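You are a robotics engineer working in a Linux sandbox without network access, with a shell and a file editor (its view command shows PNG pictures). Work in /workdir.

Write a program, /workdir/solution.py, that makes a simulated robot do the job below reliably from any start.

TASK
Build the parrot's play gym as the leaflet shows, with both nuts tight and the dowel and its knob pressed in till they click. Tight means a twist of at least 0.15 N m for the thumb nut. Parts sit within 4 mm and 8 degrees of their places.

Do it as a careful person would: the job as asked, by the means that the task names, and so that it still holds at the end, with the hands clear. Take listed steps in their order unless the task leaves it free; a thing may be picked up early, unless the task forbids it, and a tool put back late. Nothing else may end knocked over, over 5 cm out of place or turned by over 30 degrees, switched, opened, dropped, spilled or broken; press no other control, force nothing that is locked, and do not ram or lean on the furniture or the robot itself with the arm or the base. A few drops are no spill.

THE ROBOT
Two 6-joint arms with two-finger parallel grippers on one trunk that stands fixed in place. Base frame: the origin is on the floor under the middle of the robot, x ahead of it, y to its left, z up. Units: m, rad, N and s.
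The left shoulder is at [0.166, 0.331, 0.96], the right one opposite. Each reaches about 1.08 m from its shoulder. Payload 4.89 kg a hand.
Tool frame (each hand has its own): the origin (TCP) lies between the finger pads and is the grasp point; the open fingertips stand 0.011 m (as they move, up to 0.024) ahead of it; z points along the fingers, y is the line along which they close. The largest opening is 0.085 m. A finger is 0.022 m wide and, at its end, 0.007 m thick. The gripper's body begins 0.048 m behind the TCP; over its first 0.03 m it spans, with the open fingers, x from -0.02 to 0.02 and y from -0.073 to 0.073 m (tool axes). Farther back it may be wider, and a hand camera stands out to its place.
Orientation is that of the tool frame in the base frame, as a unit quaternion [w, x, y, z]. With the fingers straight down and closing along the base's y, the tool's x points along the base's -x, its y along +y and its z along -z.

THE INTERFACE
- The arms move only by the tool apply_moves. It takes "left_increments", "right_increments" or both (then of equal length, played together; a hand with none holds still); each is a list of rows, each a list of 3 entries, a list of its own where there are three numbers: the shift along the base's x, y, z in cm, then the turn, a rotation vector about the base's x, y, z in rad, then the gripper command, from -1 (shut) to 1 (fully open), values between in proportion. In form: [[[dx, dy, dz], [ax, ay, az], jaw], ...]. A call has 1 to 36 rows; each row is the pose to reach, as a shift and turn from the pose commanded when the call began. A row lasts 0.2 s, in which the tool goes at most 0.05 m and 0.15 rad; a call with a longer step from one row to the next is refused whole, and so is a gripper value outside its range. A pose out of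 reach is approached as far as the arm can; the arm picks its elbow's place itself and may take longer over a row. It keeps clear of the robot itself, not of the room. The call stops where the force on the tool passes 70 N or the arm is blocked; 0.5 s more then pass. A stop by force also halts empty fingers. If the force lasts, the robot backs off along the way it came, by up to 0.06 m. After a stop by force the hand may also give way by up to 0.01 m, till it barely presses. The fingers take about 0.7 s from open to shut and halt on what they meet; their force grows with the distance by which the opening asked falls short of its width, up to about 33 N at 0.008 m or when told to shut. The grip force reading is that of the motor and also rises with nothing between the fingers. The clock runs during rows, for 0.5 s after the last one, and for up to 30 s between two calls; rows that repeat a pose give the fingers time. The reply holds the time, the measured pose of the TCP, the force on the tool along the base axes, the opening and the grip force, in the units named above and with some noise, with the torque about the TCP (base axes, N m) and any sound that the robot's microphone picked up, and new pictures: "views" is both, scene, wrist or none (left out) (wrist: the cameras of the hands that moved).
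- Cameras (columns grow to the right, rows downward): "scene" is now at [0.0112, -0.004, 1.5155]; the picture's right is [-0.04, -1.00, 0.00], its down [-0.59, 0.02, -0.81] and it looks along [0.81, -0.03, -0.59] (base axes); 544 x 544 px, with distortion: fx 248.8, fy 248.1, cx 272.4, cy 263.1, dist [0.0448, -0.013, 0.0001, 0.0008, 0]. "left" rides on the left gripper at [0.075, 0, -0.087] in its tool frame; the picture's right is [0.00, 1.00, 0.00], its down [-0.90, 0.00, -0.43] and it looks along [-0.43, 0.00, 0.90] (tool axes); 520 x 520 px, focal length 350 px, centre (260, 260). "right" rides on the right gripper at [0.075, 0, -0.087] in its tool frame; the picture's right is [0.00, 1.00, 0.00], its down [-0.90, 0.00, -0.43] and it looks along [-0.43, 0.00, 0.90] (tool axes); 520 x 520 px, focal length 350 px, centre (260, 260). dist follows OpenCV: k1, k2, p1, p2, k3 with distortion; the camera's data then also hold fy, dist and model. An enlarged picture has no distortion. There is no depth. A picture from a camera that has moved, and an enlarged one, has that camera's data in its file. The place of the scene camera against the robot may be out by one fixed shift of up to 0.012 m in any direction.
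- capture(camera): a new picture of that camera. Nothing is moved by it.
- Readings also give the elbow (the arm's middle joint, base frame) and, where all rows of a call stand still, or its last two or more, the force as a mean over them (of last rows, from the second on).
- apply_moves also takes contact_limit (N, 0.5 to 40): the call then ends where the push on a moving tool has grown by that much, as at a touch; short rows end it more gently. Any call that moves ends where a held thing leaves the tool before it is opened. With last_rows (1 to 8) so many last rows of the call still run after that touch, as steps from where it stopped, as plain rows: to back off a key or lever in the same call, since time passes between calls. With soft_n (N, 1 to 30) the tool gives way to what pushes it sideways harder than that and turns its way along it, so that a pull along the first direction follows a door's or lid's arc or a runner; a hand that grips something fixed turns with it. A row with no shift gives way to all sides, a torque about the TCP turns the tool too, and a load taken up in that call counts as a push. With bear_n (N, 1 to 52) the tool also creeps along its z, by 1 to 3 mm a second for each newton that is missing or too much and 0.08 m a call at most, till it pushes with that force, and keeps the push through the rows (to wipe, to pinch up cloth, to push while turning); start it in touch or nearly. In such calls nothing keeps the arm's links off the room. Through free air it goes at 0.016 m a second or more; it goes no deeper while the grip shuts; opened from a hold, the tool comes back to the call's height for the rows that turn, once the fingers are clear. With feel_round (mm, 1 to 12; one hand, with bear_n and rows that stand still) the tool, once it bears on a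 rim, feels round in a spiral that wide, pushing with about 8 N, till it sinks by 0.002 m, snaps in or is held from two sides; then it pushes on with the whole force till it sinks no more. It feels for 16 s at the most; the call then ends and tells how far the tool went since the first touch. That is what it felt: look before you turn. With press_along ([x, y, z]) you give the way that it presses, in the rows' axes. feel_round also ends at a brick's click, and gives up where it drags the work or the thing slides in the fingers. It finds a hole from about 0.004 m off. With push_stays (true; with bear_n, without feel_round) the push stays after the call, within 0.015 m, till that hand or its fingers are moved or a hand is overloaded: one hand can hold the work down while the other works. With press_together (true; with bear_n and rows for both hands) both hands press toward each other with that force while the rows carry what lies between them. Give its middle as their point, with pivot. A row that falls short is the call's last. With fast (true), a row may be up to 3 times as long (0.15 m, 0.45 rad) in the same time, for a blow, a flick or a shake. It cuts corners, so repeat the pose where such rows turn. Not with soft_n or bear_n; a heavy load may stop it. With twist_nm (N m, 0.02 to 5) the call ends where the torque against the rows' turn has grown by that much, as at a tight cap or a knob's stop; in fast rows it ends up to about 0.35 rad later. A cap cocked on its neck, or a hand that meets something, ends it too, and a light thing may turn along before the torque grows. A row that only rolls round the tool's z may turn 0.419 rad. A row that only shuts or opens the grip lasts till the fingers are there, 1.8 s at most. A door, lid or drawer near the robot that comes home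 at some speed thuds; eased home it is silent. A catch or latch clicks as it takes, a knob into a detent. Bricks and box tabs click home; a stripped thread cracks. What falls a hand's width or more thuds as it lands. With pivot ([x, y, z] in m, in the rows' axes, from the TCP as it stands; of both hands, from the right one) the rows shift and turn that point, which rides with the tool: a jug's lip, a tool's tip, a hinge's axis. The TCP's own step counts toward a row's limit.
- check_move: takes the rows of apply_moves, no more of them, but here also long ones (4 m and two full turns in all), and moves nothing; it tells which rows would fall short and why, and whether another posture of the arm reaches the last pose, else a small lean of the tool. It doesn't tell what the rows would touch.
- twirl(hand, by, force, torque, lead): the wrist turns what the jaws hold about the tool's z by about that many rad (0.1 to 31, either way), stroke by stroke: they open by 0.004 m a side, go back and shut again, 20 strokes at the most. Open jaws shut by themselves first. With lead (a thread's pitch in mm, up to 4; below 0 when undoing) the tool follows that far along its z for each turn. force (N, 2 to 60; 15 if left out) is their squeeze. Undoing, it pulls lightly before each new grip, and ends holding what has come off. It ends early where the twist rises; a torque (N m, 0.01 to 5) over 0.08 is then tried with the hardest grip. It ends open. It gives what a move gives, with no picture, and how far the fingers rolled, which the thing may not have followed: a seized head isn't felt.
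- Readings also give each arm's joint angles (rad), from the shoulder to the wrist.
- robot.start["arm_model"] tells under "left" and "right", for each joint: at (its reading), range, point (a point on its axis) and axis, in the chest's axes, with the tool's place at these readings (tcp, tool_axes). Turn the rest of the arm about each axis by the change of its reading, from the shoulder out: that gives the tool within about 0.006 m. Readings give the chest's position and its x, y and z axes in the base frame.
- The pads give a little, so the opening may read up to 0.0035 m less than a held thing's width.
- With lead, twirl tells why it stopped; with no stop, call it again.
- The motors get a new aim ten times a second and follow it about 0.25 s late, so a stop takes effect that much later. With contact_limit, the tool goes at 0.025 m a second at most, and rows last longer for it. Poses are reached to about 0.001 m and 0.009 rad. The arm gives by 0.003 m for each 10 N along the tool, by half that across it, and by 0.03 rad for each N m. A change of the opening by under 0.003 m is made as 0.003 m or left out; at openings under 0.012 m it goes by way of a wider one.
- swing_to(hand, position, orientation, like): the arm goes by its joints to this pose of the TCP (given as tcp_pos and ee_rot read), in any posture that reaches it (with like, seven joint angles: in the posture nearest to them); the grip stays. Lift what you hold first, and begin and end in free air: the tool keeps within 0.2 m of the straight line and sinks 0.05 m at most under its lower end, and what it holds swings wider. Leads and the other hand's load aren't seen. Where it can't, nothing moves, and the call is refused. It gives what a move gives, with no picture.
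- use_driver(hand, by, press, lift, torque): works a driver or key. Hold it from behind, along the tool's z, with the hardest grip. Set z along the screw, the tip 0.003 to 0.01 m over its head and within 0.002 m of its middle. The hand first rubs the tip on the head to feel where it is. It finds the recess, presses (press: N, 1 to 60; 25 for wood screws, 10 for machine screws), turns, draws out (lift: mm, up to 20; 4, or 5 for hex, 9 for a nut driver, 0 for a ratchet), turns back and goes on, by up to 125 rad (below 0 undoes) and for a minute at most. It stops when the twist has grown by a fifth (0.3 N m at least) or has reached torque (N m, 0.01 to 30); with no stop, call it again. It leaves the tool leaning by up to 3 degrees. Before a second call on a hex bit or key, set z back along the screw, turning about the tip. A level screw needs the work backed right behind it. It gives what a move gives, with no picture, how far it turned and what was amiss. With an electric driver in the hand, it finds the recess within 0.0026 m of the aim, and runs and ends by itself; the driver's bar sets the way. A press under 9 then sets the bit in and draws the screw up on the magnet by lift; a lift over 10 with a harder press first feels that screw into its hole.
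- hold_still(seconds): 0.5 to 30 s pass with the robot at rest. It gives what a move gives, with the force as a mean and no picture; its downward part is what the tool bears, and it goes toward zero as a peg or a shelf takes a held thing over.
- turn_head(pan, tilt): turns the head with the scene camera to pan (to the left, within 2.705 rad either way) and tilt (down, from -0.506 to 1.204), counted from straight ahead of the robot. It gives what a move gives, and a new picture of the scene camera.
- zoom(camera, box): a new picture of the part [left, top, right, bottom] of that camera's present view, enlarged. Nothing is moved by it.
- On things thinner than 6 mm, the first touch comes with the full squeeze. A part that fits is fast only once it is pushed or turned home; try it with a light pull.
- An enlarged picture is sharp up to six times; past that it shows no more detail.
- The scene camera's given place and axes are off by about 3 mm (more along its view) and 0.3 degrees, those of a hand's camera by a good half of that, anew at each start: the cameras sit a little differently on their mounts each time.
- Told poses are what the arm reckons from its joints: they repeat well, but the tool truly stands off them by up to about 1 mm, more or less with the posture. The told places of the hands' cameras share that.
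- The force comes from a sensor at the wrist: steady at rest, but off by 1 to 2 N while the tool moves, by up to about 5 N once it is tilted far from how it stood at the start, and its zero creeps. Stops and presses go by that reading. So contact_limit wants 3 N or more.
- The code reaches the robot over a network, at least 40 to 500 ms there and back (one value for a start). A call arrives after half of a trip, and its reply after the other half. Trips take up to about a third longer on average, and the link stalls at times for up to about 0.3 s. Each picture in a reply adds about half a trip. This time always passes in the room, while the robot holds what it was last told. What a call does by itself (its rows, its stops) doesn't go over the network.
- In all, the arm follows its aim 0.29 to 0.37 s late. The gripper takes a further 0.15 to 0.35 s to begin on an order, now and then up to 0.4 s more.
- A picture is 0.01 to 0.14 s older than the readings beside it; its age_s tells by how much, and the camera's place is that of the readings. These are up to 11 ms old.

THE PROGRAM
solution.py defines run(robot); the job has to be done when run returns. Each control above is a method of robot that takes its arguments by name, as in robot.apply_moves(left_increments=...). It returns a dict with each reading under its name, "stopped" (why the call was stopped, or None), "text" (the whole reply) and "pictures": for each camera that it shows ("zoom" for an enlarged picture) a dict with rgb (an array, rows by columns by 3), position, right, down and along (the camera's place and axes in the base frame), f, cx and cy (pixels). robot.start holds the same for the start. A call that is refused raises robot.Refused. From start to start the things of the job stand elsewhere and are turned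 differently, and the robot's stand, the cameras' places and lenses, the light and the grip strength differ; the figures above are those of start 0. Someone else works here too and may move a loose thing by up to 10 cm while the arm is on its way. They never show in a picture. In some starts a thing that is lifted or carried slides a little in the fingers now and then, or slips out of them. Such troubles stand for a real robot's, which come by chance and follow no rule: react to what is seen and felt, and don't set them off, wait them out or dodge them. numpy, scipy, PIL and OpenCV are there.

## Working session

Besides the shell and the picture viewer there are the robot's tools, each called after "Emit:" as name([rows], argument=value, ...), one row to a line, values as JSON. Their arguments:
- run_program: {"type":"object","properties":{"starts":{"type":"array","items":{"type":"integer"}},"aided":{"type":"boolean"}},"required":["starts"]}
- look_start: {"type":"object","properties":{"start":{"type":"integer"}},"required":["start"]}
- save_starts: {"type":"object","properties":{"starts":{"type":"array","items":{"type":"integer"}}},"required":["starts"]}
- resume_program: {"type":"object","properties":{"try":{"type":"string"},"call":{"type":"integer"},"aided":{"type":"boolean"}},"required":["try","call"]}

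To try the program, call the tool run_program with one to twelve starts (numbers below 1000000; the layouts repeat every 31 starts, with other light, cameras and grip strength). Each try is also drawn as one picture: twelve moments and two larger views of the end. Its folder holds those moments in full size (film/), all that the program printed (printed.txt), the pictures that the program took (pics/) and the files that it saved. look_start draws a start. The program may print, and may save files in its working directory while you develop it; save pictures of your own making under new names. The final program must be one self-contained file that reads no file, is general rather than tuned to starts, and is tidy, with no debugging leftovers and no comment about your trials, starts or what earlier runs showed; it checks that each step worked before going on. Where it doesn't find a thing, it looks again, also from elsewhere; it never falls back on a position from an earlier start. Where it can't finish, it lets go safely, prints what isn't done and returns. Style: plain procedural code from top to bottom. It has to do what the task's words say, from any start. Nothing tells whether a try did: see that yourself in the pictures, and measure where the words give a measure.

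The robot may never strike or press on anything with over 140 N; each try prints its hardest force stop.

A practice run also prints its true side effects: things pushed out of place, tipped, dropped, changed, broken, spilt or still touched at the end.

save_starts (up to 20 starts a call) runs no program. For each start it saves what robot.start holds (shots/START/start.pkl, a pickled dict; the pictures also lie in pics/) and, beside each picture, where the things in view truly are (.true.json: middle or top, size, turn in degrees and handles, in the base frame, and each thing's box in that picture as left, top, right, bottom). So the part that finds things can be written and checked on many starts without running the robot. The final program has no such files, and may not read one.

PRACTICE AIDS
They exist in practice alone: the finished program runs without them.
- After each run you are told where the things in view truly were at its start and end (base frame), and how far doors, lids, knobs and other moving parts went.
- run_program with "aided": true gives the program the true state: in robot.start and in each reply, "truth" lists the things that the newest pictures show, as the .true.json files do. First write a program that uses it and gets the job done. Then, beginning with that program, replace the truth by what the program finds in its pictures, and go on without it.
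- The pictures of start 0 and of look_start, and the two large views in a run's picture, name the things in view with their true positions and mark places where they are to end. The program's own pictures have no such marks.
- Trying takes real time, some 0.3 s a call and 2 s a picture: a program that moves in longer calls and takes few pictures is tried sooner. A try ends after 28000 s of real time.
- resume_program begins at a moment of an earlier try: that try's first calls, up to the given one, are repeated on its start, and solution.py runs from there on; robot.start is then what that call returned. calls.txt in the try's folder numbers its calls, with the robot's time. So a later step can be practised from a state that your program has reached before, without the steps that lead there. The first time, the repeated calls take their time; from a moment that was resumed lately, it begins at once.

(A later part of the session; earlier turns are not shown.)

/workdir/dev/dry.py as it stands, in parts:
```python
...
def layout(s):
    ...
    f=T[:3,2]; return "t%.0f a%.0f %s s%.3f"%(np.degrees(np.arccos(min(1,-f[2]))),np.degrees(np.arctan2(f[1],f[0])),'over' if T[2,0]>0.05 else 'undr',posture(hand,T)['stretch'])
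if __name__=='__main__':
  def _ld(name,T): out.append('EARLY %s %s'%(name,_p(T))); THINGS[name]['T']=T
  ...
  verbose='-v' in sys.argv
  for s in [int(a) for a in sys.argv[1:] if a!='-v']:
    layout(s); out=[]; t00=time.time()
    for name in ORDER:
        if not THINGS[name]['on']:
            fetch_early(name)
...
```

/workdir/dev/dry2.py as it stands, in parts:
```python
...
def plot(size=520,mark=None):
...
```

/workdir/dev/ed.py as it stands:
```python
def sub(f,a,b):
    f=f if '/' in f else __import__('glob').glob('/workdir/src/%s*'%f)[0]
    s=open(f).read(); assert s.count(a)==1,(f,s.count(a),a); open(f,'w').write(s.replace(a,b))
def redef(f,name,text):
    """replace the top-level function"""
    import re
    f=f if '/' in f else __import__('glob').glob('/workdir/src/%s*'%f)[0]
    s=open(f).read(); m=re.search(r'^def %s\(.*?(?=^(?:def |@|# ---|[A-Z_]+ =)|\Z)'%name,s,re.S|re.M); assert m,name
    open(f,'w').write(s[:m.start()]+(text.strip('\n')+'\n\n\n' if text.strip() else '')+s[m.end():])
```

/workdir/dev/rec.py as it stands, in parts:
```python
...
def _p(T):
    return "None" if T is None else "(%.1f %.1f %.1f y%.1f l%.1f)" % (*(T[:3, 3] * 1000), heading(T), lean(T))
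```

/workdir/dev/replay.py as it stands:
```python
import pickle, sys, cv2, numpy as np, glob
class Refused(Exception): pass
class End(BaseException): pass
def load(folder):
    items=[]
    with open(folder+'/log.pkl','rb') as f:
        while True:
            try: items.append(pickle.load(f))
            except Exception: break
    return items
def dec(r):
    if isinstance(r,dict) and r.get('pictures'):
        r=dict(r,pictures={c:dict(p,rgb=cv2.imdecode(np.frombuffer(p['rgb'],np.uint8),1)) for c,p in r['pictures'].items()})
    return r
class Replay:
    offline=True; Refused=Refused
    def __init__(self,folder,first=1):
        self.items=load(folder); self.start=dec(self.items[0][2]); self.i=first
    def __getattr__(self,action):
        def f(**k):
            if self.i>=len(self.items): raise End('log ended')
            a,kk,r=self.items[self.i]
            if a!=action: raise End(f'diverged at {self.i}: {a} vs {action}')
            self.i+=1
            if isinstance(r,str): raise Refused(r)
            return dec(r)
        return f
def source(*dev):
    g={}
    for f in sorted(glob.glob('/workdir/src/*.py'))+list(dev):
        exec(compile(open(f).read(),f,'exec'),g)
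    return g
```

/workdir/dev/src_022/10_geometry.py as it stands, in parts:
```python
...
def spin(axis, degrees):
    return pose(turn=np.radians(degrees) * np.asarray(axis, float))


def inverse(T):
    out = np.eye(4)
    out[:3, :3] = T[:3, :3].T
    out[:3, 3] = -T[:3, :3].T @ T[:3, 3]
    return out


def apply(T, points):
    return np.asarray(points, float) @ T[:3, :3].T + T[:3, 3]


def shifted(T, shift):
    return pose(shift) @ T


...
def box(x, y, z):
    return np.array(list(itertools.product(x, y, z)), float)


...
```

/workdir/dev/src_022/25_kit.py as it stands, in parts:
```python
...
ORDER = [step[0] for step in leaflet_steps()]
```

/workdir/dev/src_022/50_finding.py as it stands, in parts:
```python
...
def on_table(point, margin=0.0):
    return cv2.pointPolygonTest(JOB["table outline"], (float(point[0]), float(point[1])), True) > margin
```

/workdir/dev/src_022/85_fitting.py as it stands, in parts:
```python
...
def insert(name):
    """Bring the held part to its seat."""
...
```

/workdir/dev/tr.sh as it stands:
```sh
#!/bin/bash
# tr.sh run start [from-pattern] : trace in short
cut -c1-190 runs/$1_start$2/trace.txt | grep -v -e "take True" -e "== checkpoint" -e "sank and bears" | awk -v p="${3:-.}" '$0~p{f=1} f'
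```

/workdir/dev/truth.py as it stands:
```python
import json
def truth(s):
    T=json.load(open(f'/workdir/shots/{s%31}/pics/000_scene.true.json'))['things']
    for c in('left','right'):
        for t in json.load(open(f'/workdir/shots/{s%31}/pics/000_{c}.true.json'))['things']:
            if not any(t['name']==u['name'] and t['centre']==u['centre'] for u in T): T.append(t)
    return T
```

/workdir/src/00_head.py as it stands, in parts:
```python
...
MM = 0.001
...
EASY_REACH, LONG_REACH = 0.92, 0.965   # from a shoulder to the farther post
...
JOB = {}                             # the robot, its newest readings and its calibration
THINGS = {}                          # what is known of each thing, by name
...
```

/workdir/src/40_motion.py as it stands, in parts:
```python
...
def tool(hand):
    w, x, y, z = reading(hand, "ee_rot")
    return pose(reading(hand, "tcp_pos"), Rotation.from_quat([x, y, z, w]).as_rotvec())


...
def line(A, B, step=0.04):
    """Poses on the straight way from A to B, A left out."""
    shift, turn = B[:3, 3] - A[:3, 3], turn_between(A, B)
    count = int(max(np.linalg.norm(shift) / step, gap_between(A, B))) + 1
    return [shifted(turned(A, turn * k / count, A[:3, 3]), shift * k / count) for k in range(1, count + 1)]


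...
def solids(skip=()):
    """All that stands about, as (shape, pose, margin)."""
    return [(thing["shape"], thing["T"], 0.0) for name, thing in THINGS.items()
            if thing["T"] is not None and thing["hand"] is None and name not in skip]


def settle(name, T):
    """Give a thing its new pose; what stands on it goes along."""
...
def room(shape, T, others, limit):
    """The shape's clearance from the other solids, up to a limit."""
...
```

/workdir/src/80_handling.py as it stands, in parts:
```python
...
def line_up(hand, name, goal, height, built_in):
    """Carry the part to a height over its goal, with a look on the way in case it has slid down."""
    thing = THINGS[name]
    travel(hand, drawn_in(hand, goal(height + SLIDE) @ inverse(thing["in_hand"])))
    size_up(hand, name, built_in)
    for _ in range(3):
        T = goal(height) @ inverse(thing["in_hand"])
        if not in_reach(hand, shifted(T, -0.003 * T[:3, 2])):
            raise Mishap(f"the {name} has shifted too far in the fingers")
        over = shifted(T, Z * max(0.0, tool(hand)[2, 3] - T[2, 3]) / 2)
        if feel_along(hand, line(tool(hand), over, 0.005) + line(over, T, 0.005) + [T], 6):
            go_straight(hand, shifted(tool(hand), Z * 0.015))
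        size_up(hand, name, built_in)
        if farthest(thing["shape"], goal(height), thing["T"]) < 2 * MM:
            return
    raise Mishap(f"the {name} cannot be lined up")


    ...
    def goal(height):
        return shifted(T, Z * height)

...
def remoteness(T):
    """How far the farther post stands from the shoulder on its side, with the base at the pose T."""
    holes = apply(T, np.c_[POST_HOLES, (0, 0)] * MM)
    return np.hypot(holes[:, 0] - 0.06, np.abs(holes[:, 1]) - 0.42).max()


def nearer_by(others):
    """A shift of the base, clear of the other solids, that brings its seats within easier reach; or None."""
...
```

```bash
cd /workdir; cat > dev/a.py <<'E'
import sys; sys.path.insert(0,'dev')
from replay import *
from scipy.spatial.transform import Rotation as R
it=load('runs/022_start9')
prev=None
for k in list(range(144,166))+list(range(182,188)):
    a,kw,r=it[k]
    if a=='apply_moves':
        rows=kw.get('left_increments')
        if rows is None: continue
        q=r['left_ee_rot']; rot=R.from_quat([*q[1:],q[0]]); p=np.array(r['left_tcp_pos'])
        s=''
        if prev: s='got %s %s'%(((p-prev[0])*1000).round(1),np.degrees((rot*prev[1].inv()).as_rotvec()).round(2))
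        print(k,len(rows),'asked',(np.array(rows[-1][0])*10).round(1),np.degrees(rows[-1][1]).round(2),s,r['stopped'],np.round(r['left_wrist_force'],1),np.round(r['left_wrist_torque'],2)); prev=p,rot
E
python dev/a.py
```

```text
144 1 asked [0. 0. 0.] [0. 0. 0.]  None [ 1.3  0.9 -0.2] [-0.1   0.11  0.11]
145 6 asked [ 0.  0. 20.] [0. 0. 0.] got [ 0.2 -0.1 19.9] [0. 0. 0.] None [ 1.  -0.6 -1.5] [0.15 0.04 0.13]
146 19 asked [188.6  83.8 184.1] [ -0.     0.   -89.88] got [188.7  83.7 184.5] [ -0.14   0.37 -90.09] None [ 0.3  0.4 -1.1] [-0.05 -0.04 -0.06]
148 7 asked [ -1.2  -0.  -20.7] [-0.01  0.    0.02] got [ -1.1   0.  -20.7] [-0.03 -0.01  0.08] None [ 0.6 -0.4 -0.9] [ 0.06  0.01 -0.02]
150 3 asked [ 0.2 -0.5  0. ] [0.03 0.   0.01] got [0. 0. 0.] [0. 0. 0.] None [ 0.6 -0.4 -0.9] [ 0.06  0.03 -0.02]
152 3 asked [0.3 0.1 0. ] [0.03 0.   0.2 ] got [0. 0. 0.] [0. 0. 0.] None [ 0.7 -0.3 -1. ] [ 0.05  0.02 -0.04]
154 20 asked [-594.3  424.1  152.2] [-11.6   39.32  85.74] got [-593.5  423.5  152.4] [-11.09  39.34  85.91] None [ 1.2  0.9 -1.7] [-0.14  0.21 -0.01]
158 20 asked [ 593.8 -423.7 -132.7] [ 11.41 -39.54 -85.51] got [ 592.4 -423.6 -133.6] [ 11.08 -39.69 -85.44] None [ 1.2  0.6 -1. ] [-0.06  0.08 -0.12]
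160 5 asked [ -0.4   0.3 -20. ] [ 0.02  0.   -0.1 ] got [  0.3   0.3 -19.3] [-0.08 -0.08 -0.01] None [ 0.5  0.4 -0.5] [-0.01  0.05 -0.08]
162 3 asked [-0.  -0.3  0. ] [-0.01  0.   -0.2 ] got [ 0.   0.1 -0.1] [ 0.06  0.   -0.5 ] None [ 0.5 -0.2  0. ] [ 0.08  0.08 -0.02]
164 3 asked [-0.1  0.2 -0. ] [-0.01 -0.    0.03] got [ 0.  -0.1  0. ] [0. 0. 0.] None [ 0.5 -0.1  0.2] [ 0.07  0.1  -0.04]
182 6 asked [ 0.  0. 20.] [0. 0. 0.] got [-185.2  -83.6 -162.5] [ 0.19  0.71 90.31] None [ 1.1  0.8 -1.6] [-0.02  0.05  0.08]
183 19 asked [187.1  82.7 184.2] [  0.     0.   -90.06] got [187.   82.3 184.5] [ 5.000e-02 -8.000e-02 -8.985e+01] None [-0.1  0.6 -1.2] [-0.08 -0.09 -0.07]
185 7 asked [ -1.1  -0.3 -20.7] [-0.06 -0.01  0.28] got [ -1.4  -0.1 -21.2] [0.15 0.   0.05] None [ 0.2 -0.4 -1. ] [ 0.06 -0.04  0.  ]
187 20 asked [ -0.1  -0.2 -38.8] [ 0.01  0.   -0.07] got [  0.2  -0.7 -33.2] [-0.15 -0.   -0.05] stopped in row 20 (left hand): the force on the tool changed by as much as was asked; the commanded pose now lies on the row's line, as far along as the tool got [ 0.9 -0.3  0.2] [ 0.    0.02 -0.04]
```

```bash
cd /workdir; python - <<'E'
import sys; sys.path.insert(0,'dev')
from ed import *
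sub('80','''    for _ in range(3):
        T = goal(height) @ inverse(thing["in_hand"])
''','''    for allowed in (0.002, 0.002, 0.0025, 0.003):
        T = goal(height) @ inverse(thing["in_hand"])
        JOB["aim"][hand] = tool(hand)
''')
sub('80','thing["T"]) < 2 * MM:\n            return\n    raise','thing["T"]) < allowed:\n            return\n    raise')
sub('dev/dry.py','''  for s in [int(a) for a in sys.argv[1:] if a!='-v']:
    layout(s); out=[]; t00=time.time()
''','''  what=next((a[2:] for a in sys.argv if a.startswith('--')),None)
  for s in [int(a) for a in sys.argv[1:] if a[0]!='-']:
    layout(s%31); out=[]; t00=time.time()
    if what:
        rng=np.random.default_rng(s)
        for n in ([what] if what in THINGS else [n for n in ORDER if not THINGS[n]['on'] and rng.random()<0.3]):
            th=THINGS[n]; oth=solids([n]+[m for m in ORDER if THINGS[m]['on']==n])
            for _ in range(300):
                a=rng.uniform(0,2*np.pi); d=rng.uniform(0.05,0.1)*np.array([np.cos(a),np.sin(a),0])
                T=shifted(th['T']@spin(Z,rng.uniform(-20,20)),d)
                if room(th['shape'],T,oth,0.008)>=0.008 and all(on_table(p,0.01) for p in apply(T,th['shape']['cloud'])[::7]):
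                    settle(n,T); out.append('moved %s %s'%(n,_p(T)) if what in THINGS else n); break
    if remoteness(THINGS['base']['T'])>LONG_REACH:
        sh=nearer_by(solids(['base'])); out.append('remote %.3f %s'%(remoteness(THINGS['base']['T']),sh if sh is None else sh.round(2)))
        if sh is not None: settle('base',shifted(THINGS['base']['T'],sh))
''')
E
export OMP_NUM_THREADS=1
nohup python dev/dry.py --base $(seq 0 19) $(seq 31 50) > /tmp/dry_base.txt 2>&1 &
nohup sh -c "python dev/dry.py --rack $(seq -s' ' 0 19) > /tmp/dry_rack.txt 2>&1; python dev/dry.py --parts $(seq -s' ' 0 19) > /tmp/dry_parts.txt 2>&1" > /dev/null 2>&1 &
dev/tr.sh 022 15 | grep -v -e "in hand" -e "stock" -e "sight.*True" -e "lower short" | cut -c1-150 | tail -62
```

```text
[418 969s] plan blue rung left c2.2 t13 a70 undr s0.704 -> t13 a-1 undr s0.719  grip [-5.  0. 20.] (0s)
[432 997s]  inspect blue rung True 0.86 (rival 0.80) d(0.6 0.3 -0.5 | 0.3 0.4 0.3) ERR(-1.0 -0.9 1.3 t8)
[436 1002s] plan dowel left c2.4 t30 a-7 undr s0.584 -> t30 a-0 undr s0.644  grip [-10.   0.  39.] (1s)
[444 1020s]  base True d(-0.9 0.0 0.0 | 0.0 0.0 0.1) ERR(-1.8 -0.7 0.8 t0)
[448 1028s]  bear 10 {} d(0.7 -0.1 -7.0 | -0.0 -0.6 -0.0) F[2.3 0.3 4.3] T[-0.09 -0.22 -0.04] o10.0 short 5.6
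[450 1031s]  bear 16 {} d(-0.2 -0.2 -2.6 | 0.1 -0.1 0.0) F[-0.6  1.9 15.1] T[-0.05 -0.2  -0.03] o10.0 short 3.0
[451 1033s]  bear 6 {} d(0.0 0.0 0.0 | -0.1 0.0 -0.0) F[3.3 0.2 6.9] T[-0.08 -0.31 -0.04] o10.0 short 3.0
[459 1054s]   text: heard: snap
[459 1054s]  bear 25 {} d(1.4 -0.1 -4.8 | 0.5 -1.4 -0.2) F[-1.7 -0.8 24.9] T[ 0.13 -0.42  0.05] o0.0 
[460 1056s]  bear 6 {} d(-0.5 -0.5 -0.7 | -0.3 0.9 0.1) F[-1.8 -0.8  6.1] T[ 0.07 -0.3   0.04] o0.0 
[468 1073s]  mate dowel d(0.0 0.1 -0.0 | -0.1 0.0 0.0) lean 0.06
[468 1073s]  base True d(0.8 0.4 0.0 | 0.0 0.0 -0.0) ERR(-0.1 -0.4 0.8 t0)
[468 1073s]  mate dowel d(0.0 -0.0 0.0 | -0.0 -0.0 -0.0) lean 0.06
[468 1073s]  base True d(-0.8 -0.4 0.0 | 0.0 0.0 0.0) ERR(-0.9 -0.8 0.8 t0)
[468 1073s]  mate dowel d(-0.0 -0.0 -0.0 | 0.0 -0.0 -0.0) lean 0.05
[468 1073s]  base True d(0.8 0.4 0.0 | 0.0 0.0 -0.0) ERR(-0.1 -0.4 0.8 t0)
[468 1073s]  mate dowel d(0.0 -0.0 0.0 | -0.0 -0.0 0.0) lean 0.05
[468 1073s]  top off dowel [ 0.   0.2 -0. ]
[472 1079s] plan blue block right c2.6 t30 a-9 undr s0.462 -> t30 a90 undr s0.704  grip [-0. -3. 29.] (1s)
[480 1095s]  base True d(0.5 0.7 0.0 | 0.0 0.0 0.0) ERR(0.4 0.2 0.8 t0)
[480 1095s]  mate dowel d(-0.2 0.0 0.0 | 0.0 0.0 -0.0) lean 0.06
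[482 1097s]  mate dowel d(-0.0 0.0 0.0 | 0.0 0.0 -0.0) lean 0.06
[483 1102s]  threaded True calls 1 F[ 1.5 -0.3 -2.4] T[0.19 0.24 0.12] o32.0 short 101.1 of 112.5
[487 1113s]  inspect blue block True 0.98 (rival 0.48) d(0.0 0.2 -1.0 | -0.1 0.0 -0.2) ERR(0.1 -0.2 0.8 t0)
[491 1119s] plan orange wheel right c3.5 t30 a-2 undr s0.371 -> t30 a15 undr s0.651  grip [-4. -1. 29.] (6s)
[499 1139s]  base True d(-0.5 0.2 0.0 | 0.0 0.0 -0.2) ERR(-0.1 -0.2 0.8 t0)
[499 1139s]  mate dowel d(0.1 -0.2 0.0 | 0.0 0.0 0.0) lean 0.05
[501 1142s]  base True d(0.3 -0.0 -0.0 | 0.0 0.0 -0.2) ERR(0.2 -0.2 0.8 t0)
[501 1142s]  mate dowel d(0.0 -0.1 0.0 | -0.0 -0.0 0.0) lean 0.05
[502 1146s]  threaded True calls 1 F[-1.6 -0.5 -2.3] T[ 0.09 -0.33  0.07] o37.2 short 82.9 of 94.5
[506 1157s]  base True d(-0.4 0.1 0.0 | 0.0 0.0 0.3) ERR(-0.1 -0.1 0.8 t0)
[506 1157s]  inspect orange wheel True 0.96 (rival 0.53) d(-0.1 0.3 0.1 | 0.1 -0.2 -0.0) ERR(-0.4 -0.2 0.8 t0)
[510 1162s] plan purple hexagon right c3.2 t20 a-31 undr s0.668 -> t20 a30 undr s0.678  grip [-5. -3. 32.] (2s)
[518 1181s]  base True d(0.5 0.1 0.0 | 0.0 0.0 -0.2) ERR(0.4 0.0 0.8 t0)
[518 1181s]  mate dowel d(0.0 -0.0 0.0 | -0.0 -0.0 0.0) lean 0.08
[520 1183s]  mate dowel d(-0.1 0.1 0.0 | -0.0 -0.0 0.0) lean 0.13
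[521 1187s]  threaded True calls 1 F[-1.  -0.4 -1.9] T[ 0.06 -0.17  0.  ] o34.4 short 66.6 of 78.5
[525 1197s]  inspect purple hexagon True 0.95 (rival 0.41) d(-0.5 0.4 -0.7 | -0.0 -0.2 0.4) ERR(0.4 -0.1 0.8 t0)
[529 1202s] plan yellow wheel right c2.2 t0 a0 undr s0.559 -> t0 a0 undr s0.771  grip [ 0.  0. 28.] (13s)
[537 1230s]  base True d(-0.4 -0.3 0.0 | 0.0 0.0 0.2) ERR(0.5 -0.8 0.8 t0)
[537 1230s]  mate dowel d(-0.1 0.2 0.0 | -0.1 -0.0 0.0) lean 0.19
[539 1233s]  mate dowel d(0.0 -0.1 0.0 | 0.1 0.0 -0.0) lean 0.12
[540 1237s]  threaded True calls 1 F[ 0.  -0.4 -0.1] T[0.03 0.03 0.01] o38.0 short 49.3 of 60.5
[544 1246s]  inspect yellow wheel True 0.86 (rival 0.69) d(0.4 0.3 0.1 | -0.1 -0.0 -0.0) ERR(-1.3 0.1 0.8 t0)
[548 1251s] plan red block right c1.8 t0 a0 undr s0.546 -> t0 a0 undr s0.773  grip [ 0.  0. 29.] (1s)
[556 1267s]  mate dowel d(-0.0 0.0 0.0 | -0.0 -0.0 -0.0) lean 0.13
[559 1273s]  threaded True calls 1 F[-0.2 -0.6  0.1] T[0.05 0.01 0.  ] o32.0 short 33.1 of 44.5
[564 1282s]  inspect red block True 0.97 (rival 0.61) d(0.2 -0.0 -0.7 | -0.1 -0.2 -0.0) ERR(-0.3 0.2 0.8 t0)
[568 1287s] plan green knob right c1.4 t0 a0 undr s0.741 -> t0 a0 undr s0.780  grip [ 0.  0. 28.] (0s)
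[576 1303s]  mate dowel d(0.0 -0.0 0.0 | 0.1 0.0 0.0) lean 0.06
[579 1309s]  threaded True calls 1 F[-0.2 -0.5 -0.2] T[0.07 0.   0.01] o23.6 short 2.3 of 14.0
[586 1323s]   text: heard: snap
[586 1323s]  bear 25 {} d(0.8 0.3 -1.9 | 0.4 -1.0 -0.1) F[-2.7 -0.8 23.8] T[ 0.16 -0.34  0.07] o0.0 
[587 1325s]  bear 6 {} d(-0.4 -0.1 0.2 | -0.3 0.8 -0.0) F[-2.2 -0.4  6. ] T[ 0.03 -0.28  0.02] o0.0 
[593 1338s]  top off green knob [ 0.5  0.5 -0. ]
[597 1343s] plan back cup right c2.2 t30 a-3 undr s0.765 -> t30 a30 undr s0.648  grip [-4. -3. 44.] (0s)
[605 1362s]  base True d(0.1 0.9 0.0 | 0.0 0.0 -0.0) ERR(0.4 -0.1 0.8 t0)
[611 1371s]  inspect back cup True 0.96 (rival 0.51) d(0.1 -0.2 -0.0 | -0.1 -0.2 0.0) ERR(-0.7 0.1 0.3 t0)
[615 1376s] plan front cup right c1.7 t10 a-2 undr s0.766 -> t10 a30 undr s0.668  grip [ 4.  3. 46.] (0s)
[623 1394s]  base True d(1.0 -0.6 0.0 | 0.0 0.0 -0.2) ERR(0.7 -0.5 0.8 t0)
[629 1404s]  base True d(0.2 0.8 0.0 | 0.0 0.0 0.0) ERR(0.9 0.4 0.8 t0)
[629 1404s]  inspect front cup True 0.85 (rival 0.38) d(0.0 -0.4 -0.3 | 0.3 -0.3 -0.0) ERR(-67.8 0.8 0.3 t0)
```

```bash
cd /workdir; grep -h "inspect .* rung" runs/0{18,19,20,21,22}_*/trace.txt | grep ERR | sed 's/.*inspect //' | cut -c1-110; dev/tr.sh 022 15 "plan blue rung" | head -8; python - <<'E'
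import sys; sys.path.insert(0,'dev')
from replay import *
for run in ('022_start15','022_start4','022_start9','020_start9'):
    it=load('runs/'+run); seen={}
    for k,(a,kw,r) in enumerate(it):
        t=r.get('truth') if isinstance(r,dict) else None
        if t:
            for u in (t['things'] if isinstance(t,dict) else t):
                if 'rung' in u['name']:
                    l=seen.setdefault(u['name'],[])
                    if not l or l[-1][1]!=u['tilt']: l.append((k,u['tilt']))
    print(run,seen)
E
```

```text
red rung True 0.86 (rival 0.58) d(-0.1 -0.1 -1.0 | 0.2 -0.2 0.2) ERR(-0.6 0.0 1.5 t1)
yellow rung True 0.89 (rival 0.48) d(-0.6 0.6 -0.9 | -0.0 -0.2 0.0) ERR(0.4 -1.4 1.5 t2)
red rung True 0.87 (rival 0.65) d(0.3 0.3 -1.4 | -0.0 0.3 -0.4) ERR(0.0 -0.2 1.2 t1)
yellow rung True 0.98 (rival 0.85) d(0.4 0.1 -0.9 | 0.1 0.3 0.2) ERR(-0.5 -0.3 1.2 t1)
green rung True 0.98 (rival 0.83) d(0.4 0.1 -1.3 | 0.1 0.2 0.3) ERR(0.6 0.0 1.2 t1)
blue rung True 0.94 (rival 0.51) d(0.5 0.2 -1.4 | 0.2 -0.2 -0.3) ERR(-0.2 -1.0 1.2 t0)
red rung True 0.93 (rival 0.53) d(0.4 0.4 -1.3 | -0.1 0.4 0.0) ERR(-0.2 0.3 0.8 t6)
yellow rung True 0.92 (rival 0.66) d(0.3 0.7 -1.0 | 0.0 0.3 -0.2) ERR(-0.2 -0.3 0.8 t1)
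green rung True 0.90 (rival 0.79) d(-0.1 0.6 -1.4 | 0.0 -0.1 -0.0) ERR(-0.1 -0.6 0.8 t0)
blue rung True 0.89 (rival 0.71) d(0.4 0.3 -0.7 | 0.2 0.4 0.2) ERR(-0.6 -0.1 0.8 t5)
red rung True 0.91 (rival 0.54) d(0.3 0.4 -1.1 | 0.1 0.4 -0.0) ERR(-0.4 -1.4 1.3 t5)
yellow rung True 0.91 (rival 0.79) d(0.4 0.2 -0.5 | 0.1 0.4 0.3) ERR(-0.5 -1.0 1.3 t5)
green rung True 0.93 (rival 0.61) d(0.6 -0.1 -1.1 | 0.1 0.4 0.3) ERR(-0.7 -0.8 1.3 t7)
blue rung True 0.86 (rival 0.80) d(0.6 0.3 -0.5 | 0.3 0.4 0.3) ERR(-1.0 -0.9 1.3 t8)
red rung True 0.80 (rival 0.52) d(-0.1 0.3 -1.4 | 0.0 -0.3 0.1) ERR(1.1 -0.9 1.3 t7)
yellow rung True 0.82 (rival 0.45) d(-0.5 0.1 -1.0 | 0.2 -0.3 -0.3) ERR(1.1 -0.1 1.3 t7)
green rung True 0.80 (rival 0.76) d(-0.4 0.4 -1.3 | 0.2 -0.4 -0.3) ERR(0.8 -0.3 1.3 t5)
blue rung True 0.82 (rival 0.41) d(-0.3 0.4 -1.5 | 0.0 -0.2 0.2) ERR(1.2 -0.6 1.3 t6)
red rung True 0.83 (rival 0.78) d(-0.2 -0.3 1.0 | -0.1 0.0 0.2) ERR(0.7 -1.0 0.7 t0)
yellow rung True 0.84 (rival 0.76) d(0.6 0.6 -0.6 | 0.2 0.4 0.8) ERR(-1.0 -0.6 0.7 t8)
green rung True 0.91 (rival 0.36) d(-0.1 0.5 -1.5 | 0.0 -0.4 0.2) ERR(0.0 -0.8 0.7 t3)
[418 969s] plan blue rung left c2.2 t13 a70 undr s0.704 -> t13 a-1 undr s0.719  grip [-5.  0. 20.] (0s)
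[420 974s]  sight blue rung True d(-0.0 -2.3 0.0 | 0.0 0.0 0.1) ERR(-0.5 -0.8 0.8 t0)
[426 986s]  in hand 0.91 0.69 d(0.9 -0.9 0.2 | -0.0 0.0 0.1) ERR(-0.5 -0.9 0.1 t1)
[428 989s]  in hand 0.90 0.86 d(0.0 0.2 0.0 | -0.0 0.0 0.1) ERR(-0.5 -1.4 -0.2 t1)
[429 994s]  lower short -1.0 dF [ 0.5 -0.8  1. ] stopped
[432 997s]  inspect blue rung True 0.86 (rival 0.80) d(0.6 0.3 -0.5 | 0.3 0.4 0.3) ERR(-1.0 -0.9 1.3 t8)
[436 1002s]  stock
[436 1002s] plan dowel left c2.4 t30 a-7 undr s0.584 -> t30 a-0 undr s0.644  grip [-10.   0.  39.] (1s)
022_start15 {'red rung': [(0, 0), (374, 5), (393, 9)], 'yellow rung': [(0, 0), (394, 5), (411, 9)], 'green rung': [(0, 0), (412, 7), (429, 9)], 'blue rung': [(0, 0), (425, 1), (430, 8), (460, 9)]}
022_start4 {'red rung': [(0, 0), (331, 7), (348, 9)], 'yellow rung': [(0, 0), (349, 7), (366, 9)], 'green rung': [(0, 0), (367, 5), (384, 9)], 'blue rung': [(0, 0), (385, 6), (400, 7), (438, 8), (540, 9)]}
022_start9 {'red rung': [(0, 0), (685, 1), (686, 7)], 'yellow rung': [(0, 0), (668, 8), (685, 9)], 'green rung': [(0, 0), (686, 3)], 'blue rung': [(0, 0), (62, 1), (66, 0), (842, 1), (843, 0)]}
020_start9 {'red rung': [(0, 0), (435, 6), (452, 9)], 'yellow rung': [(0, 0), (453, 1), (471, 2), (488, 3), (489, 9)], 'green rung': [(0, 0), (488, 7), (489, 9)], 'blue rung': [(0, 0), (484, 1), (488, 6), (489, 2), (490, 3), (492, 5), (511, 6), (515, 7), (574, 8), (589, 9)]}
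```

```bash
sleep 570; cat /tmp/dry_base.txt /tmp/dry_rack.txt | cut -c1-330
```

```text
0 (839.5 106.8 740.0 y-16.4 l0.0) 83s ['moved base (839.5 106.8 740.0 y-16.4 l0.0)', '43s', 'stage left nut 4.8', 'stage blue rung 4.9']
1 (843.1 16.3 740.0 y4.6 l0.0) 51s ['moved base (903.1 16.3 740.0 y4.6 l0.0)', 'remote 0.972 [-0.06  0.    0.  ]', '26s', 'stage left nut 3.9']
2 (828.8 -27.9 740.0 y-22.8 l0.0) 57s ['moved base (858.8 -87.9 740.0 y-22.8 l0.0)', 'remote 1.002 [-0.03  0.06  0.  ]', '28s']
3 (871.5 67.0 740.0 y4.3 l0.0) 42s ['moved base (891.5 67.0 740.0 y4.3 l0.0)', 'remote 0.977 [-0.02  0.    0.  ]', '20s', 'stage left nut 4.4', 'stage blue rung 3.2']
4 (846.6 57.5 740.0 y-0.8 l0.0) 60s ['moved base (916.6 57.5 740.0 y-0.8 l0.0)', 'remote 0.984 [-0.07  0.    0.  ]', '30s', 'stage left nut 4.9', 'red block 8.4']
5 (869.9 -8.3 740.0 y-12.2 l0.0) 53s ['moved base (869.9 -8.3 740.0 y-12.2 l0.0)', 'EARLY left nut (750.0 125.0 740.0 y0.0 l0.0)', '32s']
6 (818.6 -33.1 740.0 y6.2 l0.0) 71s ['moved base (818.6 -33.1 740.0 y6.2 l0.0)', 'EARLY back cup (750.0 175.0 740.0 y0.0 l0.0)', '41s']
7 (852.9 43.1 740.0 y1.2 l0.0) 66s ['moved base (912.9 23.1 740.0 y1.2 l0.0)', 'remote 0.974 [-0.06  0.02  0.  ]', '35s', 'FAIL perch']
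8 (864.2 61.5 740.0 y-6.6 l0.0) 53s ['moved base (914.2 101.5 740.0 y-6.6 l0.0)', 'remote 0.983 [-0.05 -0.04  0.  ]', '25s', 'stage green rung 4.4']
9 (854.3 71.1 740.0 y5.9 l0.0) 34s ['moved base (914.3 151.1 740.0 y5.9 l0.0)', 'remote 1.016 [-0.06 -0.08  0.  ]', '16s']
0 (839.0 73.0 740.0 y0.0 l0.0) 80s ['moved rack (932.3 492.0 740.0 y-2.2 l0.0)', 'remote 0.966 [-0.05  0.    0.  ]', '42s', 'stage left nut 4.3', 'FAIL blue rung']
1 (847.0 60.0 740.0 y1.0 l0.0) 46s ['moved rack (827.4 359.8 740.0 y5.7 l0.0)', '24s', 'stage left nut 3.8']
2 (878.0 -36.0 740.0 y-7.0 l0.0) 40s ['moved rack (930.9 331.3 740.0 y4.1 l0.0)', '20s']
3 (884.0 118.0 740.0 y-4.0 l0.0) 39s ['moved rack (953.1 441.7 740.0 y12.1 l0.0)', 'remote 0.968 None', '21s', 'stage perch 4.1', 'stage left nut 4.8', 'stage blue rung 4.7']
4 (841.0 86.0 740.0 y9.0 l0.0) 56s ['moved rack (919.0 463.3 740.0 y-1.8 l0.0)', 'remote 0.968 [-0.02  0.    0.  ]', '28s', 'stage left nut 3.9', 'red block 8.4']
5 (823.0 -26.0 740.0 y0.0 l0.0) 49s ['moved rack (920.9 320.2 740.0 y-17.8 l0.0)', '23s']
6 (849.0 26.0 740.0 y-1.0 l0.0) 63s ['moved rack (917.8 390.3 740.0 y19.3 l0.0)', '30s']
7 (883.0 70.0 740.0 y-3.0 l0.0) 28s ['moved rack (897.7 469.5 740.0 y5.7 l0.0)', '13s', 'stage perch 4.1']
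8 (874.0 46.0 740.0 y2.0 l0.0) 58s ['moved rack (917.4 460.5 740.0 y-17.9 l0.0)', '28s', 'stage green rung 4.4']
9 (854.0 63.0 740.0 y1.0 l0.0) 28s ['moved rack (945.4 386.8 740.0 y1.8 l0.0)', 'remote 0.986 [-0.05 -0.02  0.  ]', '13s']
10 (836.0 65.0 740.0 y-2.0 l0.0) 65s ['moved rack (1001.7 341.4 740.0 y5.4 l0.0)', '32s', 'stage left nut 3.8']
```

```bash
cd /workdir; python - <<'E'
import sys; sys.path.insert(0,'dev')
from ed import *
s=open('dev/dry.py').read()
a=s.index("    if what:\n"); b=s.index("    for name in ORDER:\n        if not THINGS[name]['on']")
body=s[a:b]
s=s[:a]+"    disturb(s,what,out)\n"+s[b:]
s=s.replace("if __name__=='__main__':","def disturb(s,what,out):\n"+body+'''def plot(path='dev/a.png'):
    im=np.full((760,1300,3),255,np.uint8)
    px=lambda p:np.c_[650-p[:,1]*1000,1300-p[:,0]*1000].astype(np.int32)
    cv2.polylines(im,[px(JOB['table outline'])],True,(0,0,0))
    for n,t in THINGS.items():
        if t['T'] is None: continue
        for c in t['shape']['corners']: cv2.polylines(im,[cv2.convexHull(px(apply(t['T'],c)))],True,(0,0,200))
        cv2.putText(im,n,tuple(map(int,px(t['T'][None,:3,3])[0])),0,0.4,(200,0,0))
    cv2.imwrite(path,im)
if __name__=='__main__':''')
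open('dev/dry.py','w').write(s)
E
cat > dev/a.py <<'E'
import sys; sys.path.insert(0,'dev')
from dry import *
layout(7); out=[]; disturb(7,'base',out); plot('/tmp/p1.png')
layout(0); out=[]; disturb(0,'rack',out); plot('/tmp/p2.png')
cv2.imwrite('dev/a.png',np.vstack([cv2.imread('/tmp/p%d.png'%k)[130:] for k in (1,2)]))
E
OMP_NUM_THREADS=1 python dev/a.py
```

```text
(no output)
```

View /workdir/dev/a.png

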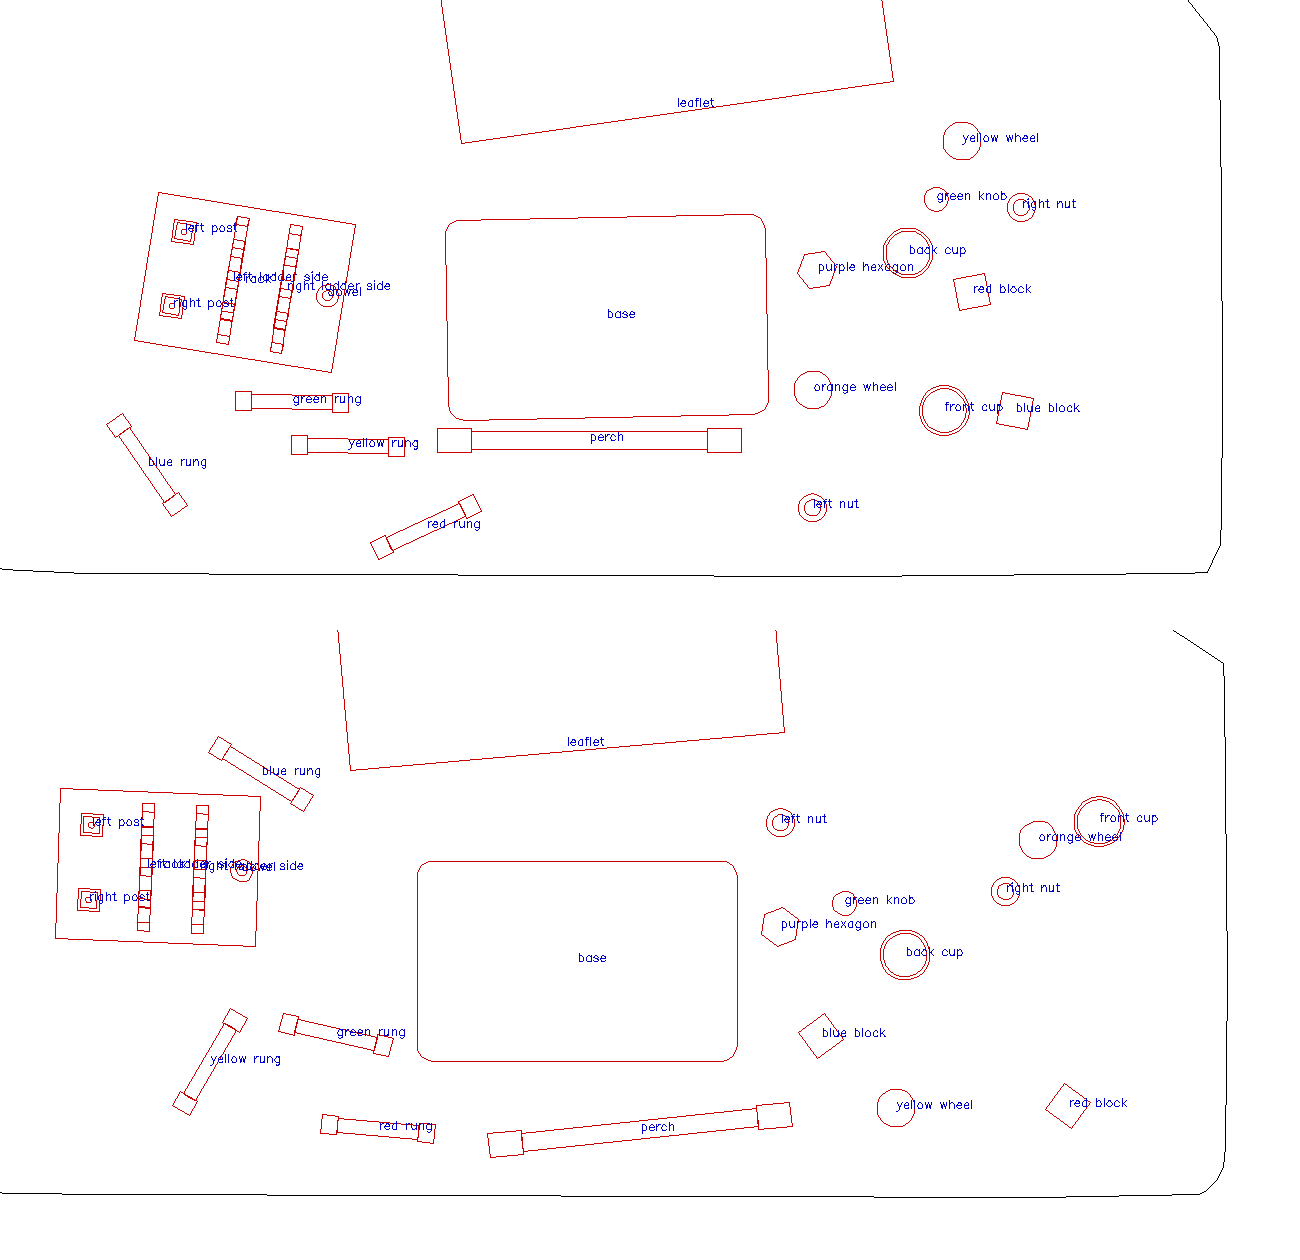

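```bash
cd /workdir; python - <<'E'
import sys; sys.path.insert(0,'dev')
from ed import *
redef('80','nearer_by','''
def nearer_by(others):
    """A shift of the base that brings its seats within easier reach and leaves room round other things; or None."""
    shape, start = THINGS["base"]["shape"], THINGS["base"]["T"]
    berths = [([solid], room(shape, start, [solid], 0.025) - 2 * MM) for solid in others]
    shifts = [shift for shift in box(np.arange(-0.1, 0, 0.01), np.arange(-0.08, 0.09, 0.02), [0])
              if remoteness(shifted(start, shift)) < remoteness(start) - 0.015]
    shifts.sort(key=lambda shift: max(remoteness(shifted(start, shift)), EASY_REACH) + 0.2 * np.linalg.norm(shift))
    for shift in shifts:
        way = line(start, shifted(start, shift), 0.008)[::-1]
        if all(room(shape, T, solid, berth) >= berth for T in way for solid, berth in berths):
            return shift
    return None
''')
E
sleep 500; tail -n +11 /tmp/dry_base.txt | cut -c1-330;  tail -n +12 /tmp/dry_rack.txt | cut -c1-330
```

```text
10 (864.1 28.5 740.0 y11.1 l0.0) 59s ['moved base (894.1 48.5 740.0 y11.1 l0.0)', 'remote 0.990 [-0.03 -0.02  0.  ]', '30s', 'stage left nut 4.9']
11 (932.1 67.8 740.0 y-6.4 l0.0) 18s ['moved base (952.1 67.8 740.0 y-6.4 l0.0)', 'remote 1.006 [-0.02  0.    0.  ]', '8s', 'stage perch 4.8']
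12 (882.5 82.0 740.0 y4.7 l0.0) 34s ['moved base (882.5 82.0 740.0 y4.7 l0.0)', 'remote 0.975 None', '17s', 'blue block 7.5']
13 (889.0 74.9 740.0 y14.5 l0.0) 21s ['moved base (919.0 74.9 740.0 y14.5 l0.0)', 'remote 1.032 [-0.03  0.    0.  ]', '9s', 'stage left nut 4.6']
14 (885.0 67.0 740.0 y1.0 l0.0) 24s ['11s', 'stage left nut 4.7']
15 (871.3 15.0 740.0 y17.9 l0.0) 54s ['moved base (891.3 15.0 740.0 y17.9 l0.0)', 'remote 0.993 [-0.02  0.    0.  ]', 'EARLY green rung (700.0 200.0 749.5 y90.0 l0.0)', '27s', 'stage right post 7.0', 'stage left nut 4.3']
16 (850.5 5.0 740.0 y8.3 l0.0) 74s ['moved base (900.5 85.0 740.0 y8.3 l0.0)', 'remote 1.003 [-0.05 -0.08  0.  ]', 'EARLY green knob (675.0 -275.0 740.0 y0.0 l0.0)', '41s', 'stage left nut 6.7', 'stage blue rung 4.8']
17 (869.0 -76.0 740.0 y0.0 l0.0) 53s ['EARLY front cup (675.0 75.0 740.0 y0.0 l0.0)', '32s', 'stage right post 6.9', 'stage left nut 5.3']
18 (861.0 -52.0 740.0 y7.0 l0.0) 59s ['EARLY green knob (675.0 100.0 740.0 y0.0 l0.0)', '24s', 'stage right post 8.8']
19 (829.9 40.2 740.0 y7.2 l0.0) 78s ['moved base (829.9 40.2 740.0 y7.2 l0.0)', '37s', 'FAIL perch']
31 (807.7 64.0 740.0 y3.8 l0.0) 75s ['moved base (807.7 64.0 740.0 y3.8 l0.0)', '38s', 'stage left nut 3.5', 'stage blue rung 4.7']
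11 (856.0 81.0 740.0 y0.0 l0.0) 41s ['moved rack (967.6 441.8 740.0 y6.9 l0.0)', '20s']
12 (851.0 121.0 740.0 y3.0 l0.0) 43s ['moved rack (927.2 524.2 740.0 y-25.5 l0.0)', '24s', 'blue block 7.5']
13 (855.0 81.0 740.0 y2.0 l0.0) 30s ['moved rack (963.0 377.0 740.0 y18.6 l0.0)', '15s', 'stage left nut 4.5']
14 (885.0 67.0 740.0 y1.0 l0.0) 22s ['moved rack (910.4 468.4 740.0 y-4.8 l0.0)', '10s', 'stage left nut 4.7']
15 (855.0 50.0 740.0 y0.0 l0.0) 64s ['moved rack (958.7 342.9 740.0 y6.9 l0.0)', 'EARLY green rung (650.0 -75.0 749.5 y30.0 l0.0)', '34s', 'stage left nut 4.3']
16 (853.0 15.0 740.0 y-10.0 l0.0) 56s ['moved rack (843.7 449.1 740.0 y-16.1 l0.0)', '31s', 'stage left nut 6.3', 'stage blue rung 4.8']
17 (869.0 -76.0 740.0 y0.0 l0.0) 44s ['moved rack (957.1 246.0 740.0 y-5.8 l0.0)', 'EARLY front cup (675.0 75.0 740.0 y0.0 l0.0)', '27s', 'stage right post 6.9', 'stage left nut 5.3']
18 (861.0 -52.0 740.0 y7.0 l0.0) 55s ['moved rack (942.0 265.4 740.0 y-19.9 l0.0)', 'EARLY green knob (675.0 100.0 740.0 y0.0 l0.0)', '25s', 'stage right post 7.2']
19 (879.0 53.0 740.0 y4.0 l0.0) 27s ['moved rack (965.9 376.1 740.0 y8.7 l0.0)', '13s']
```

```bash
cd /workdir; cat src/50_finding.py
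```

```text
# ---------------------------------------------------------------- taking pictures

TINTS = {"table": (0, 0), "wood": (0.37, -0.17), "red": (1.1, 0.07), "yellow": (0.33, -0.66), "green": (-0.3, -0.35),
         "blue": (-0.16, 0.62), "purple": (0.52, 0.68), "orange": (0.76, -0.45),
         "grey": (0.19, 0.12)}       # log(red / green) and log(blue / green), less those of the table top


def told_pose(picture):
    axes = np.c_[picture["right"], picture["down"], picture["along"]]
    return pose(picture["position"], Rotation.from_matrix(axes).as_rotvec())


def as_view(camera, picture):
    view = dict(camera=camera, rgb=picture["rgb"], f=picture["f"], told=told_pose(picture), before=[],
                centre=np.array([picture["cx"], picture["cy"]]) - 0.5)
    view["T"] = view["told"] @ JOB["correction"][camera]
    if camera in HANDS:
        view["tool"] = view["told"] @ inverse(JOB["mount"][camera])
        pads, body = hand_shapes(in_mm(reading(camera, "opening")), False)
        view["before"] = [(pads, view["tool"], 1.2 * MM), (body, view["tool"], 1.5 * MM)]
    return view


def lens(camera, T=None):
    """The camera's whole view, without a picture; for a hand's camera, as from the tool pose T."""
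    picture = JOB["lens"][camera]
    view = as_view(camera, picture)
    if camera in HANDS:
        T = tool(camera) if T is None else T
        view.update(T=T @ JOB["mount"][camera] @ JOB["correction"][camera],
                    before=[(shape, T, grow) for shape, _, grow in view["before"]])
    return view


def look(camera, points=None, margin=0.012):
    """A picture of these points, enlarged as far as they allow."""
    whole = lens(camera)
    size = whole["rgb"].shape[0]
    if points is None:
        return as_view(camera, call("capture", camera=camera)["pictures"][camera])
    pixels, depth = project(whole, points)
    pad = margin * whole["f"] / np.median(depth)
    low, high = np.clip(pixels.min(0) - pad, 0, size), np.clip(pixels.max(0) + pad, 0, size)
    width = int(np.clip((high - low).max(), size / 5.5, size - 2))
    left, top = np.clip((low + high - width) / 2, 0, size - width).astype(int).tolist()
    return as_view(camera, call("zoom", camera=camera, box=[left, top, left + width, top + width])["pictures"]["zoom"])


def viewpoint(hand, target, distance, yaw, pitch):
    """The tool pose from which the hand's camera has the target just clear of the fingers."""
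    T = pointing((0, 0, 0), yaw, pitch)
    return shifted(T, target - apply(T @ JOB["mount"][hand], distance * unit([0, -0.12, 1])))


def tints(view):
    """The index into TINTS of each pixel, and its brightness against the table's."""
    if "tints" not in view:
        logs = np.log(blurred(view, 0.7)[0] + 4)
        values = np.dstack([logs[..., 0] - logs[..., 1], logs[..., 2] - logs[..., 1], logs.max(2)])
        green = (values[..., 0] < -0.08) & (values[..., 0] > -0.4) & (values[..., 1] < 0.03) & (values[..., 1] > -0.3)
        if green.mean() > 0.12 or view["camera"] not in JOB["table tint"]:
            JOB["table tint"][view["camera"]] = np.median(values[green], 0) if green.any() else [-0.2, -0.13, 4.55]
        values -= JOB["table tint"][view["camera"]]
        apart = np.stack([np.hypot(values[..., 0] - a, values[..., 1] - b) for a, b in TINTS.values()])
        view["tints"], view["off tint"] = (apart.argmin(0), values[..., 2]), apart.min(0)
    return view["tints"]


def painted(view, colour, within=9.0):
    """Which pixels have this colour."""
    index, light = tints(view)
    mask = index == list(TINTS).index("grey" if colour in ("white", "steel") else colour)
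    mask &= view["off tint"] < within
    if colour == "white":
        return mask & (light > 0.3)
    return mask & (light > -0.75) if colour == "steel" else mask


def silhouette(view, shape, T):
    mask = np.zeros(view["rgb"].shape[:2], np.uint8)
    for corners in shape["corners"]:
        pixels, depth = project(view, apply(T, corners))
        if depth.min() > 0.02:
            cv2.fillConvexPoly(mask, cv2.convexHull(np.round(pixels).astype(np.int32)), 1)
    return mask > 0


def colour_share(view, thing, T, others):
    """How much of the thing is in sight at this pose, and how much of that has its colour."""
    points = apply(T, 0.85 * thing["shape"]["skin"] + 0.15 * thing["shape"]["cores"])
    points = points[::1 + len(points) // 300]
    seen = in_sight(view, points, others)
    if not seen.any():
        return 0.0, 0.0
    u, v = np.round(project(view, points[seen])[0]).astype(int).T
    return seen.mean(), painted(view, thing["colour"])[v, u].mean()


# ---------------------------------------------------------------- finding things

def resting(thing, upright_only=False):
    """The ways in which the thing can lie on a level at the origin, with the turn that repeats each."""
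    ways = []
    for T, period in KINDS[thing["kind"]]["rests"][:1 if upright_only else None]:
        cloud = apply(T, thing["shape"]["cloud"])
        ways.append((shifted(T, [*-(cloud.min(0) + cloud.max(0))[:2] / 2, -cloud[:, 2].min()]), period))
    return ways


def level_under(points):
    """The height of the table, or of the board that lies on it, at these places."""
    level = np.full(np.shape(points)[:-1], JOB["table"])
    for board in map(THINGS.get, BOARDS):
        if board["T"] is not None:
            high = shapes()[board["kind"]]["high"]
            over = (np.abs(apply(inverse(board["T"]), points)[..., :2]) < high[:2]).all(-1)
            level = np.where(over, JOB["table"] + high[2], level)
    return level


def level_moves(thing, T):
    """The moves on a level that change how the thing looks."""
    return MOVES[:2] if len(KINDS[thing["kind"]]["turns"]) == ROUND and abs(T[2, 2]) > 0.996 else FLAT_MOVES


def likeness(name, T, view, moves=None, trust=None):
    """Fit the thing from this pose; returns the pose and how well the picture bears it out (0 to 1)."""
    thing, others = THINGS[name], solids([name])
    others = [solid for solid in others if solid[0]["size"] > 0.06
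              or np.linalg.norm(apply(solid[1], solid[0]["middle"]) - apply(T, thing["shape"]["middle"])) > 0.012]
    T, share, count = refine(thing["shape"], T, [view], level_moves(thing, T) if moves is None else moves, others, trust)
    in_view, coloured = colour_share(view, thing, T, others)
    if count < 15 or in_view < 0.2:
        return T, 0.0
    return T, share * min(1.0, coloured / KINDS[thing["kind"]]["tinted"]) * min(1.0, 0.6 + in_view)


def fit_near(name, T, view):
    """The likeliest pose on the level within a few millimetres of T, the nearer the likelier, and its likeness."""
    shape, moves = THINGS[name]["shape"], level_moves(THINGS[name], T)
    starts = [T] + search(shape, [T], view, moves, (0.006, 0.006, 0.003), MM, solids([name]))
    return max((likeness(name, start, view) for start in starts), key=lambda fit: fit[1] - 12 * farthest(shape, fit[0], T))


def patches(view, name):
    """The largest patches of pixels that have the thing's colour and that nothing else accounts for."""
    thing = THINGS[name]
    mask = painted(view, thing["colour"])
    for other_name, known in THINGS.items():
        alike = known["colour"] == thing["colour"] or known["kind"] in ("leaflet", "cup", "nut")
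        if other_name != name and known["T"] is not None and alike:
            covered = cv2.dilate(silhouette(view, known["shape"], known["T"]).astype(np.uint8), np.ones((7, 7))) > 0
            if thing["last"] is not None and other_name in BOARDS:
                covered &= ~view.get("changed", covered)
            mask = mask & ~covered
    mask = cv2.morphologyEx(mask.astype(np.uint8), cv2.MORPH_OPEN, np.ones((3, 3)))
    _, labels, stats, _ = cv2.connectedComponentsWithStats(cv2.morphologyEx(mask, cv2.MORPH_CLOSE, np.ones((5, 5))))
    return [np.argwhere(labels == label)[:, ::-1] for label in 1 + np.argsort(-stats[1:, 4])[:8]]


def find_in(view, name):
    """Search the whole view for a thing; returns the likeliest pose and its likeness for each patch and way to rest."""
    thing, others, found = THINGS[name], solids([name]), []
    shape = thing["shape"]
    for pixels in patches(view, name):
        level = level_under(on_level(view, pixels.mean(0), JOB["table"] + 0.025))
        for rest, period in resting(thing, thing["last"] is None):
            spots = on_level(view, pixels, level + apply(rest, shape["middle"])[2])
            middle = (spots.min(0) + spots.max(0)) / 2
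            scale = view["f"] / project(view, middle)[1]
            if not on_table(middle) or len(pixels) < 0.12 * KINDS[thing["kind"]]["area"] * (scale * MM) ** 2:
                continue
            extent = np.ptp(spots, axis=0)[:2] / 2
            spans = np.minimum(np.abs(extent.max() - shape["size"]) + 0.15 * shape["size"] + 0.008, 0.2) * np.ones(2)
            step = float(np.clip(shape["size"] / 25, 1.5 * MM, 4 * MM))
            yaws = np.arange(0, period, np.degrees(2 * step / shape["size"])) if period else [0]
            guesses = [pose([*middle[:2], level]) @ spin(Z, yaw) @ rest for yaw in yaws]
            fits = [likeness(name, refine(shape, T, [view], FLAT_MOVES, others, reaches=(2 * step / MM, step / MM))[0], view)
                    for T in search(shape, guesses, view, MOVES[:2], spans, step, others)]
            found += [likeliest(fits)]
    return found


def likeliest(fits):
    """The best of some (pose, likeness) pairs."""
    return max(fits, key=lambda fit: fit[1], default=(None, 0.0))


def on_table(point, margin=0.0):
    return cv2.pointPolygonTest(JOB["table outline"], (float(point[0]), float(point[1])), True) > margin
```

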